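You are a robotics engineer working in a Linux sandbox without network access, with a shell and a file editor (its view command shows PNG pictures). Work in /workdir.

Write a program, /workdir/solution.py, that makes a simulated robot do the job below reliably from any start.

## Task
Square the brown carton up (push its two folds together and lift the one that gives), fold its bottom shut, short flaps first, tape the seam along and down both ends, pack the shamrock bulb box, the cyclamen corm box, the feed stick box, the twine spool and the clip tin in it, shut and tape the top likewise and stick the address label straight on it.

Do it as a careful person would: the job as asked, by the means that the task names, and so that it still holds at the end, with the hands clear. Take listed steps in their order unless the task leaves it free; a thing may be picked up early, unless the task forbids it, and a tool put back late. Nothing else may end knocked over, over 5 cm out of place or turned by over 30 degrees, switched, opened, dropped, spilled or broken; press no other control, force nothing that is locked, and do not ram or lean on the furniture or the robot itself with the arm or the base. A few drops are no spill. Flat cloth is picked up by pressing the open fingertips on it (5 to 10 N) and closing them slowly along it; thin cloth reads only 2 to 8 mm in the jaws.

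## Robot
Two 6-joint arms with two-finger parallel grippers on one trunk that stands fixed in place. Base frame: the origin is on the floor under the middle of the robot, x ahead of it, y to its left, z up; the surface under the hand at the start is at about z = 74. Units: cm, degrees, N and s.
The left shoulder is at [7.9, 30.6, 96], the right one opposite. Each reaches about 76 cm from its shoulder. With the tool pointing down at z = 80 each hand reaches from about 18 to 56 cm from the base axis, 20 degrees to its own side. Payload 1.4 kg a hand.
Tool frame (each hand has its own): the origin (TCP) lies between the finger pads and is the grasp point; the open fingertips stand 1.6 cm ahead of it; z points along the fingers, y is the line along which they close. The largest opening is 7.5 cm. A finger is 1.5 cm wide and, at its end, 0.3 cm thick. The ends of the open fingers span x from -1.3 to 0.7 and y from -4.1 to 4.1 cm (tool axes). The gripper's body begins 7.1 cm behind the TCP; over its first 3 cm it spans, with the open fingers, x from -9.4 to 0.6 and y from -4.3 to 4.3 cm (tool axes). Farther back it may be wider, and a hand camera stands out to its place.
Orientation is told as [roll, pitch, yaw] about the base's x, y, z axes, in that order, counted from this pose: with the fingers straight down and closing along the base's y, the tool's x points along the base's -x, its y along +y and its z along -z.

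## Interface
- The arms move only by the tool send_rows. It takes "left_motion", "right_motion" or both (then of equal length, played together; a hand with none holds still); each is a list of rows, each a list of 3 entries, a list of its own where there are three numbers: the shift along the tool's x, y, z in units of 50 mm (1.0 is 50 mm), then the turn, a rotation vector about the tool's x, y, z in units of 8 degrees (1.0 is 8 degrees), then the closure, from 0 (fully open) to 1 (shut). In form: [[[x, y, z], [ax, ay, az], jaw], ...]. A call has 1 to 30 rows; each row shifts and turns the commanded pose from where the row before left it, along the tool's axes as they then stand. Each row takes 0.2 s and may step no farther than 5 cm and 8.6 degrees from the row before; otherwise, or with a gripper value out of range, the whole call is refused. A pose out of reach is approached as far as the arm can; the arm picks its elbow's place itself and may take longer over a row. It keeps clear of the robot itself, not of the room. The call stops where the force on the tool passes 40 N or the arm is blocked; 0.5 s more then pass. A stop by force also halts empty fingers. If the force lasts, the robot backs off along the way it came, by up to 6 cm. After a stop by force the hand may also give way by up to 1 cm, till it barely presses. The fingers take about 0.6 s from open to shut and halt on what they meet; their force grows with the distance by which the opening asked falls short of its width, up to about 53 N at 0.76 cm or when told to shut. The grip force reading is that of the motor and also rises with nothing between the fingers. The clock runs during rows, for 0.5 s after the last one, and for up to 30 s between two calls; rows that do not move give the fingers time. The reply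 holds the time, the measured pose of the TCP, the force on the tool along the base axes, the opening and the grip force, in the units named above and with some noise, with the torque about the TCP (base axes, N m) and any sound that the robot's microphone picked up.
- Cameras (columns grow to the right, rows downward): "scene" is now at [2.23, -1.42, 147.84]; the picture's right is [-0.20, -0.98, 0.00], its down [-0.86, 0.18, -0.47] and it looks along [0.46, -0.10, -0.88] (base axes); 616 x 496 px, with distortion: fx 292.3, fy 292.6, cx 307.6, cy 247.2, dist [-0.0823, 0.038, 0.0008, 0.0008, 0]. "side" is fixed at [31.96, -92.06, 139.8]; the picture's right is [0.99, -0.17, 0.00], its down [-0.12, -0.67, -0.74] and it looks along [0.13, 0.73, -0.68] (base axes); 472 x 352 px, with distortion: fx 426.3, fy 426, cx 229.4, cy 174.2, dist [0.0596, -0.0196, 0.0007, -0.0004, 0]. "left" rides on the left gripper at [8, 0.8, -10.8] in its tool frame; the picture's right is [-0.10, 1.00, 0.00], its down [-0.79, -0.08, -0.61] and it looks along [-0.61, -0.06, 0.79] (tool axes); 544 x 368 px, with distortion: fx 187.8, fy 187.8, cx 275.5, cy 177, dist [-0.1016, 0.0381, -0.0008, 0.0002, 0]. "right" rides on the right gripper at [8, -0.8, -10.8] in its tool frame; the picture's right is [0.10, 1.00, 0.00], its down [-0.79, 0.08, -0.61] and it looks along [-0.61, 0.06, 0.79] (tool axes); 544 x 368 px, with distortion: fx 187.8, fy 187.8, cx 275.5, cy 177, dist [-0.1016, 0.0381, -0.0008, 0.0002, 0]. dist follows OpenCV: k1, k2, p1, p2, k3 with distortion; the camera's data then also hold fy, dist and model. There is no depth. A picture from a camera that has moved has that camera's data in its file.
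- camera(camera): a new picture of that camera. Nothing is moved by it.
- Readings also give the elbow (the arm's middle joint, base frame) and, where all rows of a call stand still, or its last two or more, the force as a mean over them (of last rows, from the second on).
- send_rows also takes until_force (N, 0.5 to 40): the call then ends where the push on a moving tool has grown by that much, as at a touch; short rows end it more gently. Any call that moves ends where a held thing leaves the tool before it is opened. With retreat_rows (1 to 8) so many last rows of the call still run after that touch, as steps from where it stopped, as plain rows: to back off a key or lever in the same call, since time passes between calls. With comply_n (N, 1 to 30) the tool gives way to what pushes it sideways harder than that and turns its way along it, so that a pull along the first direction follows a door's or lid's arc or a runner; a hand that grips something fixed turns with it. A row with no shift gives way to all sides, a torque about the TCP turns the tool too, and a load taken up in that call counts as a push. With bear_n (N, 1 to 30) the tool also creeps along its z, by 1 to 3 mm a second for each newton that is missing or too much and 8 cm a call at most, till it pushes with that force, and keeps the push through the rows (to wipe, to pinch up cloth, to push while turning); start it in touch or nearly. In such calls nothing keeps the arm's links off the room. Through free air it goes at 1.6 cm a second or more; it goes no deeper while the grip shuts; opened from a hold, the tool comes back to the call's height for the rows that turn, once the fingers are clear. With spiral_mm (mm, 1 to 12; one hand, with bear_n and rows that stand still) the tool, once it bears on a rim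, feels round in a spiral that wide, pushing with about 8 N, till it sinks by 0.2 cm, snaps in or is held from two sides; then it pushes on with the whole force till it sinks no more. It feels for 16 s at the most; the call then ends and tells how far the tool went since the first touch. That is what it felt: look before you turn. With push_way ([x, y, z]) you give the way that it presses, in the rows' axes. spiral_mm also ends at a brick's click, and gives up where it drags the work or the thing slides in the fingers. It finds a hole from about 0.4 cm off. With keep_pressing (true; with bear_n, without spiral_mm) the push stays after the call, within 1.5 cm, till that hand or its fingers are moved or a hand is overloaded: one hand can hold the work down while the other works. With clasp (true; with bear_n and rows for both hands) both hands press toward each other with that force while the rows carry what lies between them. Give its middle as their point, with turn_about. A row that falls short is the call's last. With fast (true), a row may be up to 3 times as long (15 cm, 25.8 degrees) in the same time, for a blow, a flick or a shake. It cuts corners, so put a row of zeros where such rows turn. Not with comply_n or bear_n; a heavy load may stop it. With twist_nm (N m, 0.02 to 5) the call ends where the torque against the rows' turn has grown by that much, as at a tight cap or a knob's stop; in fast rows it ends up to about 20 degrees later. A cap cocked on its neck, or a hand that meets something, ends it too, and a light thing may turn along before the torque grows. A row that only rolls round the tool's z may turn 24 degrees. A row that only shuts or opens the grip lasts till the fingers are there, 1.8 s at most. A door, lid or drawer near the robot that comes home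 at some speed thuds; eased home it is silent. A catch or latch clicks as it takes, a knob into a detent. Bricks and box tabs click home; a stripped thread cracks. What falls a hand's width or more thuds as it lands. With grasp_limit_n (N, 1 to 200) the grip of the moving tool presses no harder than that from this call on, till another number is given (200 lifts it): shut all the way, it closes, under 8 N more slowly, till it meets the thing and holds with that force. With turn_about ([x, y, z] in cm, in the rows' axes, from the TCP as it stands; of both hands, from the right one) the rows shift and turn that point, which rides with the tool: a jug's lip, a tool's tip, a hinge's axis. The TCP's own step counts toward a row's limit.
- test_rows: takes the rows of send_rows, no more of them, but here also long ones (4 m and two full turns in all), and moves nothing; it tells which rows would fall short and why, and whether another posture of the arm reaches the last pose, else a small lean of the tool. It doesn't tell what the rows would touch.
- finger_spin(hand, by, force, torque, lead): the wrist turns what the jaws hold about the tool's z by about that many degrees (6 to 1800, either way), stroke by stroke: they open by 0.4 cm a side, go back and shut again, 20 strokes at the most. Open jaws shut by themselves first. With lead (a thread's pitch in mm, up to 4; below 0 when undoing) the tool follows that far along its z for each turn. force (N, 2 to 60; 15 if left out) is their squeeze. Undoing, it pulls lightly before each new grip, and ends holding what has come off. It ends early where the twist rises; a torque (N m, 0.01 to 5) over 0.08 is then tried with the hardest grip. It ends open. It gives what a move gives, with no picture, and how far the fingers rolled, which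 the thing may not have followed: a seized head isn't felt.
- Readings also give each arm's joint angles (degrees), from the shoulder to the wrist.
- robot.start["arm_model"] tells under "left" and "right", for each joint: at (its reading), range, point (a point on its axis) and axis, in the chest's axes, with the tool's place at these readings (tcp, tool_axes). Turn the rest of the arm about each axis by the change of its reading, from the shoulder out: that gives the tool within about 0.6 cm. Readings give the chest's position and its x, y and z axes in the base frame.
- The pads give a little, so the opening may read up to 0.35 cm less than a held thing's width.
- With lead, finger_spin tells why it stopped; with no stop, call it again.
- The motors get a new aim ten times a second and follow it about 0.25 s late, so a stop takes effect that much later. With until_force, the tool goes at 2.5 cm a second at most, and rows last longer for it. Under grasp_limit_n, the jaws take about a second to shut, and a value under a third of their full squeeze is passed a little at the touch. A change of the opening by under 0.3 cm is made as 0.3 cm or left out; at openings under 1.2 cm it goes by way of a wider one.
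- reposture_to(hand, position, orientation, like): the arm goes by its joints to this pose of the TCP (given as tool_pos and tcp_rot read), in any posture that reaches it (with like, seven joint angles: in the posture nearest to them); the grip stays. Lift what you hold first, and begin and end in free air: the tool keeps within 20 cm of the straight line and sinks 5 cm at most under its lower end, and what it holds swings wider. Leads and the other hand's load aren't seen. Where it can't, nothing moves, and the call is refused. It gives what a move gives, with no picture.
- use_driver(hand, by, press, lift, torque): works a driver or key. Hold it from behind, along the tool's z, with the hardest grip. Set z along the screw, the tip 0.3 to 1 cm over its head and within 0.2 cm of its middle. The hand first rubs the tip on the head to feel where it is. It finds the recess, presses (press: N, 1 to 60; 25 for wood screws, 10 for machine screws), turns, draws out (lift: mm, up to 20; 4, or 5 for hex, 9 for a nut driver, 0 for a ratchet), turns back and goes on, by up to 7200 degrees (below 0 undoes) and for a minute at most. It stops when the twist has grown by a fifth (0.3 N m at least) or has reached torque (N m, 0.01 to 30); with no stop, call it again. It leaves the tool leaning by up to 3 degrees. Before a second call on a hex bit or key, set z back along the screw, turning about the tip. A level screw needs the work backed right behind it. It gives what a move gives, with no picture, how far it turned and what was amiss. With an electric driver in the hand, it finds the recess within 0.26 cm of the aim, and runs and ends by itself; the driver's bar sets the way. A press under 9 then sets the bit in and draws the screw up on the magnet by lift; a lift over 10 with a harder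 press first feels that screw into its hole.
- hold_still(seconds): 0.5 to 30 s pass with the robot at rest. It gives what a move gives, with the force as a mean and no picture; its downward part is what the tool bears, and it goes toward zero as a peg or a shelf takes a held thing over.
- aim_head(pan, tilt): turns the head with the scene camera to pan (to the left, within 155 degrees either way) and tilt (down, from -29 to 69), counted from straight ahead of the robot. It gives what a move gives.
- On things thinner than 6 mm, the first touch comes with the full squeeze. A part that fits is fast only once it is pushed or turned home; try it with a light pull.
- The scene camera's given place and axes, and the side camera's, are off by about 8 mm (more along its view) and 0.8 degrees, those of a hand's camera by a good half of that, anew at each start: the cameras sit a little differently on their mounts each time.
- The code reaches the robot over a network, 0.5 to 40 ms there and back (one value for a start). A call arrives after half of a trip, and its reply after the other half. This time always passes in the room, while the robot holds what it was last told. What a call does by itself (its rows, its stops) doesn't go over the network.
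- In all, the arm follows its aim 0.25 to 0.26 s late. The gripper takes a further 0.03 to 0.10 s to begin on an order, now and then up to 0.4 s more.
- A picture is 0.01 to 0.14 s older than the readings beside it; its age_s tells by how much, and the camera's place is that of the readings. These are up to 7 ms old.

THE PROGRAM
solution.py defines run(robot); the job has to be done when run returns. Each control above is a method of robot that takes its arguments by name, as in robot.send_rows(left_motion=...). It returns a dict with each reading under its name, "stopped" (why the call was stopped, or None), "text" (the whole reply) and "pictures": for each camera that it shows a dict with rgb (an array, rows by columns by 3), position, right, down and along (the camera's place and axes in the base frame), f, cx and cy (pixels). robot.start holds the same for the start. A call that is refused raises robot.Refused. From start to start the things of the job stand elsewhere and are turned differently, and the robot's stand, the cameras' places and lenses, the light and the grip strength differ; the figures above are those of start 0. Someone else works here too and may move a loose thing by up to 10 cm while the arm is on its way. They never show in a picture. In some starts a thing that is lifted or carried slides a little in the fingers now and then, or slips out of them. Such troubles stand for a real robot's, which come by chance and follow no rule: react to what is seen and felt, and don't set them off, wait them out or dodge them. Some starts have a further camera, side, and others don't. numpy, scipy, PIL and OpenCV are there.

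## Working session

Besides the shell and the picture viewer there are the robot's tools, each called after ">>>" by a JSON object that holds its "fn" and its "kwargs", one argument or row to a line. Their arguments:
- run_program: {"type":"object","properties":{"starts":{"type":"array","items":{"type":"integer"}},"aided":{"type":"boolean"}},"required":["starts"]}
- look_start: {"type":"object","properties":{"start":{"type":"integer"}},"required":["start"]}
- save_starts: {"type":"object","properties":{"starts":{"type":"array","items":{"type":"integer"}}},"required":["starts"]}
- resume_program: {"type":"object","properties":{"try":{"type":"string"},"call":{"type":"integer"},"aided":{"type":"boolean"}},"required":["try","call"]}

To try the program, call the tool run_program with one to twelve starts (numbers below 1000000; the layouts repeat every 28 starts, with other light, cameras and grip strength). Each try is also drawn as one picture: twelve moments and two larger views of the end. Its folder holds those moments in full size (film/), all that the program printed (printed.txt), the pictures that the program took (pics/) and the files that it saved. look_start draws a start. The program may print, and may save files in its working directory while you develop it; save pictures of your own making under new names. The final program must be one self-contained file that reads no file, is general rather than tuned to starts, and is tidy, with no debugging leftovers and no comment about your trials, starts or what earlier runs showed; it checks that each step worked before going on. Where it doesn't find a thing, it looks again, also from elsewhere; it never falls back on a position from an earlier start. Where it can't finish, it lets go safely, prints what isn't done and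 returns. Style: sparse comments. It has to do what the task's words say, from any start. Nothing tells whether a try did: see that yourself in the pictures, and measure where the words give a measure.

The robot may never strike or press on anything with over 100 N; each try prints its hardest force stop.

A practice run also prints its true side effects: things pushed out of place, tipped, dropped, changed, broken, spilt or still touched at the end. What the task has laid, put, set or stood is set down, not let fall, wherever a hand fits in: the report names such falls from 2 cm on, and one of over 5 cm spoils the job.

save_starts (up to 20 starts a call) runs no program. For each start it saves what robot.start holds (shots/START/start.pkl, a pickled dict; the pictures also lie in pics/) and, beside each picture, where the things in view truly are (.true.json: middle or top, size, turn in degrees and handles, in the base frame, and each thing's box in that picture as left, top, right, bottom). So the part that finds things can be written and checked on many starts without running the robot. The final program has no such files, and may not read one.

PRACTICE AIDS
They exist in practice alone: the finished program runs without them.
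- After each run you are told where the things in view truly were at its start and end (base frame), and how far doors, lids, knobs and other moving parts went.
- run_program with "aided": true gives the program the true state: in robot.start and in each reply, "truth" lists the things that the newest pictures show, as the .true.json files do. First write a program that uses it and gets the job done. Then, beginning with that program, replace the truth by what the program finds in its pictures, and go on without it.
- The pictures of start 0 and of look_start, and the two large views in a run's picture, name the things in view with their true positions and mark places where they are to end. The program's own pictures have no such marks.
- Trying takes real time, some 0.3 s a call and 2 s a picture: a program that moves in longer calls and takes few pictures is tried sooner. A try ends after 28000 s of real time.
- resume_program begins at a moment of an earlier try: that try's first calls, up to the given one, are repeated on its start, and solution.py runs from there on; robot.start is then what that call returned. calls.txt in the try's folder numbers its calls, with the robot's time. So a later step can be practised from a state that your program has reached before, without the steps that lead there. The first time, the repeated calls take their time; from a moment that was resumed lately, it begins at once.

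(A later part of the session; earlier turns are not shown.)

```bash
cd /workdir && wc src/*.py && cat tools/dry_more.py && cat tools/dryall.sh && cat tools/mk.sh && cat exp/job.py
```

```text
   144    726   4780 src/a_kin.py
   219   1300  10443 src/b_rig.py
    46    315   2282 src/c_shape.py
   146   1043   8010 src/d_plan.py
   114    620   4631 src/e_things.py
   361   2576  19085 src/f_see.py
   162    998   8286 src/g_eyes.py
   263   2194  15924 src/h_square.py
   120    937   7028 src/i_fold.py
   159   1192   8749 src/j_tape.py
   195   1431  11213 src/k_pack.py
    87    699   4817 src/l_label.py
   199    860   8495 src/m_job.py
  2215  14891 113743 total
import warnings; warnings.simplefilter('ignore')
_path=Room.path
def path(s,hand,q0,q1,gap,wanted):
    try: return _path(s,hand,q0,q1,gap,wanted)
    except Failed:
        for q in (q0,q1):
            p,R=chain(hand,q)[2:]; pts=np.vstack([*hand_points(7.5*(1-J.rig.goal[hand][2]))])@R.T+p
            near=sorted((b.distance(pts).min().round(1),k) for k,b in list(s.boxes.items())+[(f'c{i}',b) for i,b in enumerate(J.carton.panels())])[:2]
            print('   path',hand,q.round(),p.round(),round(gap(q),1),[(float(a),b) for a,b in near])
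        raise
Room.path=path

def slide(s,there): NOTE.append(f"slide{(there.middle-s.carton.middle)[:2].round()}{bearing(there.axes[:,0])-bearing(s.carton.axes[:,0]):.0f}"); Job.slide(s,there)
Dry.slide=slide

def drag(s,item):
    r=Job.drag(s,item); NOTE.append(f"drag-{item.name[:2]}{(s.items[item.name].middle-item.middle)[:2].round()}" if r else f"nodrag-{item.name[:2]}"); return r
Dry.drag=drag

def DBG(*a): NOTE.append(str(np.round(a,1)))

def _ot(s,flat,left,right,hover):
    s.must({"left":[left],"right":[(right[0][0]+flat.axes[:,0]*3,)]+right[1:]}); s.must({"right":[(right[3][0]+flat.axes[:,0]*4,right[3][1],1,NO_PUSH)]}); NOTE.append(f"[r{to_rpy(right[0][1])[2]:.0f} l{to_rpy(left[1])[2]:.0f}]")
Dry.crack=_ot

def _st(s,near,angles,free=()): return s.see_carton(lying_carton(near.wall(0)[0],near.axes[:,0],angles[0]))
Dry.roller_height=lambda s:-1
def _la(s,hand,name,see,near): s.width=ITEMS[name][1][1] if name in ITEMS else 2.3
Dry.look_again=_la
Dry.see_tube=_st
_tf=Job.take_flap
def _take_flap(s,pose): s.width=0.35; _tf(s,pose)
Dry.take_flap=_take_flap
_carry=Job.carry
def _c(s,place,way,roll=0,lift=1.2):
    s.width=0; _carry(s,place,way,roll,lift); NOTE.append('R' if roll else 'd')
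Dry.carry=_c
def _stand_see(s,*g,**k):
    s.carton=g[0] if g else s.carton; return s.carton
_pose=Rig.pose
Rig.pose=lambda s,h: tuple(s.goal[h][:2]) if h in s.goal and not isinstance(s.goal[h],tuple) and s.last is not s.robot.start else _pose(s,h)

def find_label(cam,pinch,way,*a): return pinch,way
_roll=Job.roll
def _r(s,steps,brace=None): _roll(s,steps,brace); return 3
Dry.roll=_r
#!/bin/bash
cd /workdir; export OMP_NUM_THREADS=1 OPENBLAS_NUM_THREADS=1
L=${2:-"[n for n in range(28) if n not in (5,14)]"}
python3 tools/dry2.py "$L[::2]" $1 > /tmp/d0.txt 2>&1 & python3 tools/dry2.py "$L[1::2]" $1 > /tmp/d1.txt 2>&1; wait; cat /tmp/d0.txt /tmp/d1.txt
#!/bin/bash
# usage: mk.sh experiment.py [run_dir call]  -> solution.py = src/* + dbg + experiment (+ replay)
cd /workdir
cat src/*.py tools/devcal.py tools/dbg.py $1 > solution.py
SRC=None; N=0
if [ -n "$2" ]; then SRC="'$(ls -d /workdir/runs/$2*)'"; N=$3; fi
cat >> solution.py <<X

_run = run
def run(robot):
    try: _run(Proxy(robot, $SRC, $N))
    except Exception: print(_tb.format_exc())
X
python3 -m py_compile solution.py

import sys as _sys
_KINDS={c.__name__:c for c in (Box,Carton,Item,Arm)}
def _plain(o):
    if type(o).__name__ in _KINDS: return {'__kind':type(o).__name__,**{k:_plain(v) for k,v in vars(o).items()}}
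    if isinstance(o,dict): return {k:_plain(v) for k,v in o.items()}
    if type(o) in (list,tuple): return type(o)(_plain(v) for v in o)
    return o
def _live(o):
    if isinstance(o,dict) and '__kind' in o:
        x=object.__new__(_KINDS[o['__kind']]); x.__dict__.update({k:_live(v) for k,v in o.items() if k!='__kind'}); return x
    if isinstance(o,dict): return {k:_live(v) for k,v in o.items()}
    if type(o) in (list,tuple): return type(o)(_live(v) for v in o)
    return o
def save_job(job,step):
    d=dict(step=step,job={k:v for k,v in vars(job).items() if k not in('rig','room')},rig={k:v for k,v in vars(job.rig).items() if k not in('robot','last')},room={k:v for k,v in vars(job.room).items() if k!='rig'})
    _pk.dump(_plain(d),open(f'state{Proxy.me.n}.pkl','wb'))
def load_job(job):
    import os,shutil,glob
    px=Proxy.me
    have=[int(os.path.basename(f)[5:-4]) for f in glob.glob(px.source+'/state*.pkl')]
    for k in have:
        if k<px.upto: shutil.copy(f'{px.source}/state{k}.pkl','.')
    have=[k for k in have if k<=px.upto]
    if not have: return 0
    n=max(have); d=_live(_pk.load(open(f'{px.source}/state{n}.pkl','rb')))
    for rec in px.old[1:n+1]:
        _pk.dump(rec,px.out)
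        if rec[0]!='camera': job.rig.last=px.unpack(rec[2])
    px.n=n; px.newest=px.unpack(px.old[n][2])
    if n==px.upto: print("======== live from",n)
    vars(job).update({k:v for k,v in d["job"].items() if k!="cam"}); vars(job.rig).update(d['rig']); vars(job.room).update(d['room'])
    return d['step']
def _where():
    f=_sys._getframe(2); names=[]
    while f and len(names)<3:
        n=f.f_code.co_name
        if n not in('follow','must','move','travel','<dictcomp>','<listcomp>','<genexpr>','run','roll','_w') and not n.startswith('_'): names.append(n)
        f=f.f_back
    return '<'.join(names[:2])
def _spy(cls,name,after):
    old=getattr(cls,name)
    def _w(self,*a,**k):
        r=old(self,*a,**k); after(self,r,*a,**k); return r
    setattr(cls,name,_w)
def _played(rig,r,tracks,options):
    t=f"#{Proxy.me.n} {rig.last['clock']:.0f}s {_where()}"
    for h in tracks:
        p,R=rig.pose(h)
        t+=f" | {h[0]} p{p.round(1)} e{(p-tracks[h][-1][0]).round(1)} a{np.linalg.norm(rotvec(R@tracks[h][-1][1].T)):.0f} F{rig.force(h).round(0)} o{rig.opening(h)}"
    print(t)
_spy(Rig,'play',_played)
_track=track; _fits=[]
def track(*a):
    r=_track(*a); _fits.append(f'{r[1]:.2f}/{r[2]:.2f}'); return r
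def _carton(job,r,*a,**k):
    print(f"#{Proxy.me.n} SEE {_where()} carton {r.middle.round(1)} way {bearing(r.axes[:,0]):.1f} shear {r.shear:.0f} fits {' '.join(_fits)}"); _fits.clear()
    if any('carton' in t['name'] for t in Proxy.me.newest.get('truth',[])): true_carton(r)
_spy(Eyes,'see_carton',_carton)
def _tt(name):
    t=T(name); return '' if not t else f" TRUE {t.get('centre',t.get('top'))} y{t.get('yaw')} t{t.get('tilt')}"
def _item(job,r,name,cam,*a):
    i=job.items.get(name); print(f"#{Proxy.me.n} SEE {name} by {cam.name}: "+(f"{i.middle.round(1)} y{i.yaw:.0f}" if r else 'NOT FOUND')+_tt(name))
_spy(Eyes,'see_item',_item)
_spy(Eyes,'see_gun',lambda job,r,cam,*a: print(f"#{Proxy.me.n} SEE gun by {cam.name}: {job.gun.round(1) if r else 'NOT FOUND'}"+_tt('red tape gun')))
_spy(Eyes,'see_feeder',lambda job,r,cam,*a: print(f"#{Proxy.me.n} SEE feeder by {cam.name}: {job.feeder.round(1) if r else 'NOT FOUND'}"+_tt('address label')))
_fl=find_label
def find_label(cam,pinch,way,*a):
    r=_fl(cam,pinch,way,*a); print(f"#{Proxy.me.n} SEE label expected {pinch.round(1)} {way:.1f}: "+(f"{r[0].round(1)} {r[1]:.1f}" if r else 'NOT FOUND')+_tt('address label')); return r
_get=Proxy.__getattr__
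def _loud(self,name):
    call=_get(self,name)
    def _c(**k):
        r=call(**k)
        if name!='camera':
            e=extra(r)
            if e or r.get('stopped'): print(f"     >> #{self.n}",r.get('stopped') or '',e[:300])
        return r
    return _c
Proxy.__getattr__=_loud
UPTO=99
def run(robot):
    job=Job(robot); first=load_job(job) if robot.source else 0
    for i,(name,step) in enumerate(job.steps()):
        if i<first: continue
        if not job.loads: save_job(job,i)
        if i>=UPTO: break
        print(f"=== STEP {i} {name} at call {Proxy.me.n} clock {job.rig.last['clock']:.0f} cpu {_time.process_time():.0f}")
        if not job.attempt(name,step): print('=== GAVE UP',name); return
    print(f"=== DONE at call {Proxy.me.n} clock {job.rig.last['clock']:.0f}")
```

```bash
cd /workdir && cat src/m_job.py && ls tools
```

```text
FOLD_WAY = -80


def zone(spot, way, s, t, length, width):
    axes = turn(Z, way)
    return Box(vec(*spot[:2], TABLE) + axes @ vec(s, t, 0), axes, (length, width, 60))


def tape_way(spot):
    """The gun has to pass the left arm, so the seam points nearly at that shoulder."""
    return bearing(vec(*spot, 0) - shoulder("left")) + np.interp(spot[1], (-32, -24), (1, 4))


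def roll_way(spot):
    """Both hands can stand square to the end walls."""
    return -92 + 0.9 * min(spot[1] + 19, 0)


def work_zones(spot):
    return [zone(spot, way, 0, 0, 24.7, 18) for way in (FOLD_WAY, tape_way(spot))]


def roll_zones(spot):
    return [zone(spot, roll_way(spot), 0, 0, 24.7, 27.6)]


def packing_zones(spot):
    return [zone(spot, FOLD_WAY, 0, 0, 24.7, 18), zone(spot + vec(2, 0), roll_way(spot), 0, 0, 24.7, 18)]


class Job(Labeller):
    def __init__(self, robot):
        super().__init__(robot)
        self.zones, self.taped, self.unfound = [], set(), {}

    def prepare(self):
        self.survey()
        boxes, front = self.room.boxes, self.table[0]
        points = np.vstack([edge_points(boxes[key].corners()[[0, 2, 6, 4]], True) for key in ("feeder", "feeder label")])

        def beside_feeder(x, zones):
            return next(vec(x, y) for y in np.arange(-17, -90, -1) if min(z.distance(points).min() for z in zones((x, y))) > 3.5)

        self.roll_spot = beside_feeder(max(44, front + 17), roll_zones)
        self.spot = beside_feeder(max(43.5, front + 10), work_zones)
        if self.spot[1] < -24:
            self.spot = beside_feeder(max(41, front + 10), work_zones)
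        self.pack_spot = beside_feeder(max(41, front + 8), lambda spot: packing_zones(spot) + [zone(spot, -90, -18, 0, 13, 8)])
        self.zones = roll_zones(self.roll_spot) + work_zones(self.spot) + packing_zones(self.pack_spot)
        self.parking = self.parking_place(self.zones + [boxes["poster"]])

    def open_up(self):
        for attempt in range(8):
            if self.carton.shear > 72:
                return
            flat = self.opening_place(7 + 3 * attempt)
            foot, way = flat.wall(0)[0], bearing(flat.axes[:, 0])
            self.clear(self.zones + [zone(foot, way, -12, -3, 14, 11), zone(foot, way, 8.5, 0, 40, 26)])
            if flat is self.carton:
                self.square()
            else:
                self.slide(flat)
        raise Failed("the carton does not open")

    def stand(self, stance):
        """Rolls the carton a quarter turn at a time, well away from the table's edge."""
        for _ in range(5):
            if self.carton.stance == stance:
                return
            self.bring(self.roll_spot, roll_way(self.roll_spot), 3)
            roll = max((90, -90), key=lambda a: self.carton.rolled(a).axes[:, 2] @ (Z * stance + X * 0.5))
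            spot = self.roll_spot
            if self.carton.rolled(roll).stance == UPRIGHT:
                spots = [self.pack_spot + (dx, dy) for dy in (0, -5, -10) for dx in (2, 5) if self.pack_spot[1] + dy > -33]
                spot = min(spots, key=lambda s: self.clasp_plan(s, roll_way(s), roll, 2)[3] + 0.2 * np.linalg.norm(s - self.pack_spot))
            self.carry(spot, roll_way(spot), roll, 2)
        raise Failed("the carton was not turned")

    def set_up(self, stance):
        self.stand(stance)
        self.bring(self.pack_spot if stance == UPRIGHT else self.spot, FOLD_WAY)

    def fold_flaps(self, stance, fold):
        self.stand(stance)
        self.bring(self.pack_spot if stance == UPRIGHT else self.spot, FOLD_WAY, 3.5)
        fold()

    def tape_seam(self, stance):
        if stance not in self.taped:
            self.stand(stance)
            self.move_gun(self.parking)
            self.bring(self.spot, tape_way(self.spot), 1.5)
            self.hold_shut()
            if not any(self.take_gun(WORK_GRIP) for _ in range(2)):
                raise Failed("the tape gun was not at its place")
            self.tape()
            self.taped.add(stance)
            self.lay_gun(self.parking)
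        self.see_carton()

    def return_gun(self):
        self.move_gun(self.home)
        self.rest("right")

    def steps(self):
        def closing(end, stance, peak):
            return [(f"folding the {end} short flaps", partial(self.fold_flaps, stance, partial(self.fold_short, peak))),
                    (f"folding the {end} long flap", partial(self.fold_flaps, stance, self.fold_near)),
                    (f"shutting and taping the {end}", partial(self.tape_seam, stance))]

        return [("finding the things", self.prepare), ("squaring the carton", self.open_up),
                ("standing the carton up", partial(self.set_up, BOTTOM_UP)), *closing("bottom", BOTTOM_UP, 130),
                ("turning the carton over", partial(self.set_up, UPRIGHT)), ("packing", self.pack), *closing("top", UPRIGHT, 126),
                ("putting the tape gun back", self.return_gun), ("sticking the label on", self.label)]

    def let_go(self):
        """Stops all pressing, sets down what is held and takes the hands away. Gives what has slipped, and where."""
        rig, lost = self.rig, {}
        for hand in HANDS:
            if self.slipped(hand):
                lost[self.loads[hand][0]] = rig.pose(hand)[0]
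                self.unload(hand)
            rig.sync(hand)
        self.unfound.update(lost)
        rig.follow({hand: [()] for hand in HANDS})
        for hand in set(HANDS) - set(self.loads):
            p, R, jaw, _ = rig.goal[hand]
            if jaw == 1 and rig.opening(hand) > 0.12:
                rig.move(hand, jaw=jaw_for(rig.opening(hand) + 1.5))
                rig.move(hand, p - R[:, 2] * 4.5, step=1)
            elif p[2] < TABLE + 16:
                rig.move(hand, p + Z * 2.5 - R[:, 2] * 1.5, step=1)
        if self.carton:
            carton = self.carton
            if carton.stance and carton.stance not in self.taped:
                self.carton = carton.folded(dict(enumerate(np.minimum(carton.flaps[carton.upper], (45, 80, 45, 80)))))
            with suppress(Failed):
                self.find_carton()
        for _, _, put_back in list(self.loads.values()):
            if put_back:
                put_back()
        self.rest(*sorted(HANDS, key=lambda hand: -rig.goal[hand][0][2]))

    def find_carton(self):
        """In whatever way it may have come to lie."""
        carton = self.carton
        if carton.limp and carton.stance == LYING:
            self.see_tube(carton, (carton.shear, 2, 25, 55, 88))
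        else:
            self.see_carton(*(carton.rolled(angle) for angle in (0, 90, -90)), reach=8)

    def recover(self):
        self.let_go()
        if not self.zones:
            return
        self.rest(*HANDS, poses=ASIDE)
        self.find_carton()
        cam = self.rig.look("scene")
        self.see_gun(cam, self.gun, 15)
        for name, item in list(self.items.items()):
            if name not in self.packed and name not in self.unfound:
                self.see_item(name, cam, item.middle, 12)
        for name, place in list(self.unfound.items()):
            self.find_fallen(name, place, cam)
            del self.unfound[name]

    def find_fallen(self, name, place, cam):
        if name == "tape gun":
            self.seek(name, self.see_gun, vec(*place[:2], 0), 30, cam)
        elif name in ITEMS:
            self.tumbled.add(name)
            inside = np.abs((place - self.carton.middle) @ self.carton.axes[:, :2]) < (LONG / 2 + 2, WIDE / 2 + 2)
            if self.carton.stance == UPRIGHT and inside.all() and not self.see_item(name, cam, place, 30):
                self.packed[name] = slots_for(self.items[name], [slot for slot in SLOTS if slot not in self.packed.values()])[0]
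            else:
                self.seek(name, partial(self.see_item, name), place, 30, cam)

    def attempt(self, name, step):
        for tries in range(5):
            try:
                if tries:
                    self.recover()
                step()
                return True
            except (Failed, self.rig.robot.Refused) as trouble:
                print(f"Trouble in {name}: {trouble}.")
        with suppress(Failed, self.rig.robot.Refused):
            self.let_go()
        return False


def run(robot):
    job = Job(robot)
    steps = job.steps()
    while steps and job.attempt(*steps[0]):
        steps.pop(0)
    print("Not done: " + "; ".join(name for name, _ in steps) + "." if steps else "The parcel is packed, taped and labelled.")
at.py
cal.py
clasp.py
dbg.py
devcal.py
drawlay.py
dry.py
dry2.py
dry_more.py
dryall.sh
grip.py
gunsearch.py
heard.py
inhand.py
last.sh
layouts.py
lg.sh
ls_starts.py
meet.py
mk.sh
mont.py
off.py
offline.sh
reach.py
rollfit.py
sc.sh
sub.py
sum.sh
tables.pkl
tables.py
trace.py
vis.py
zoom.py
```

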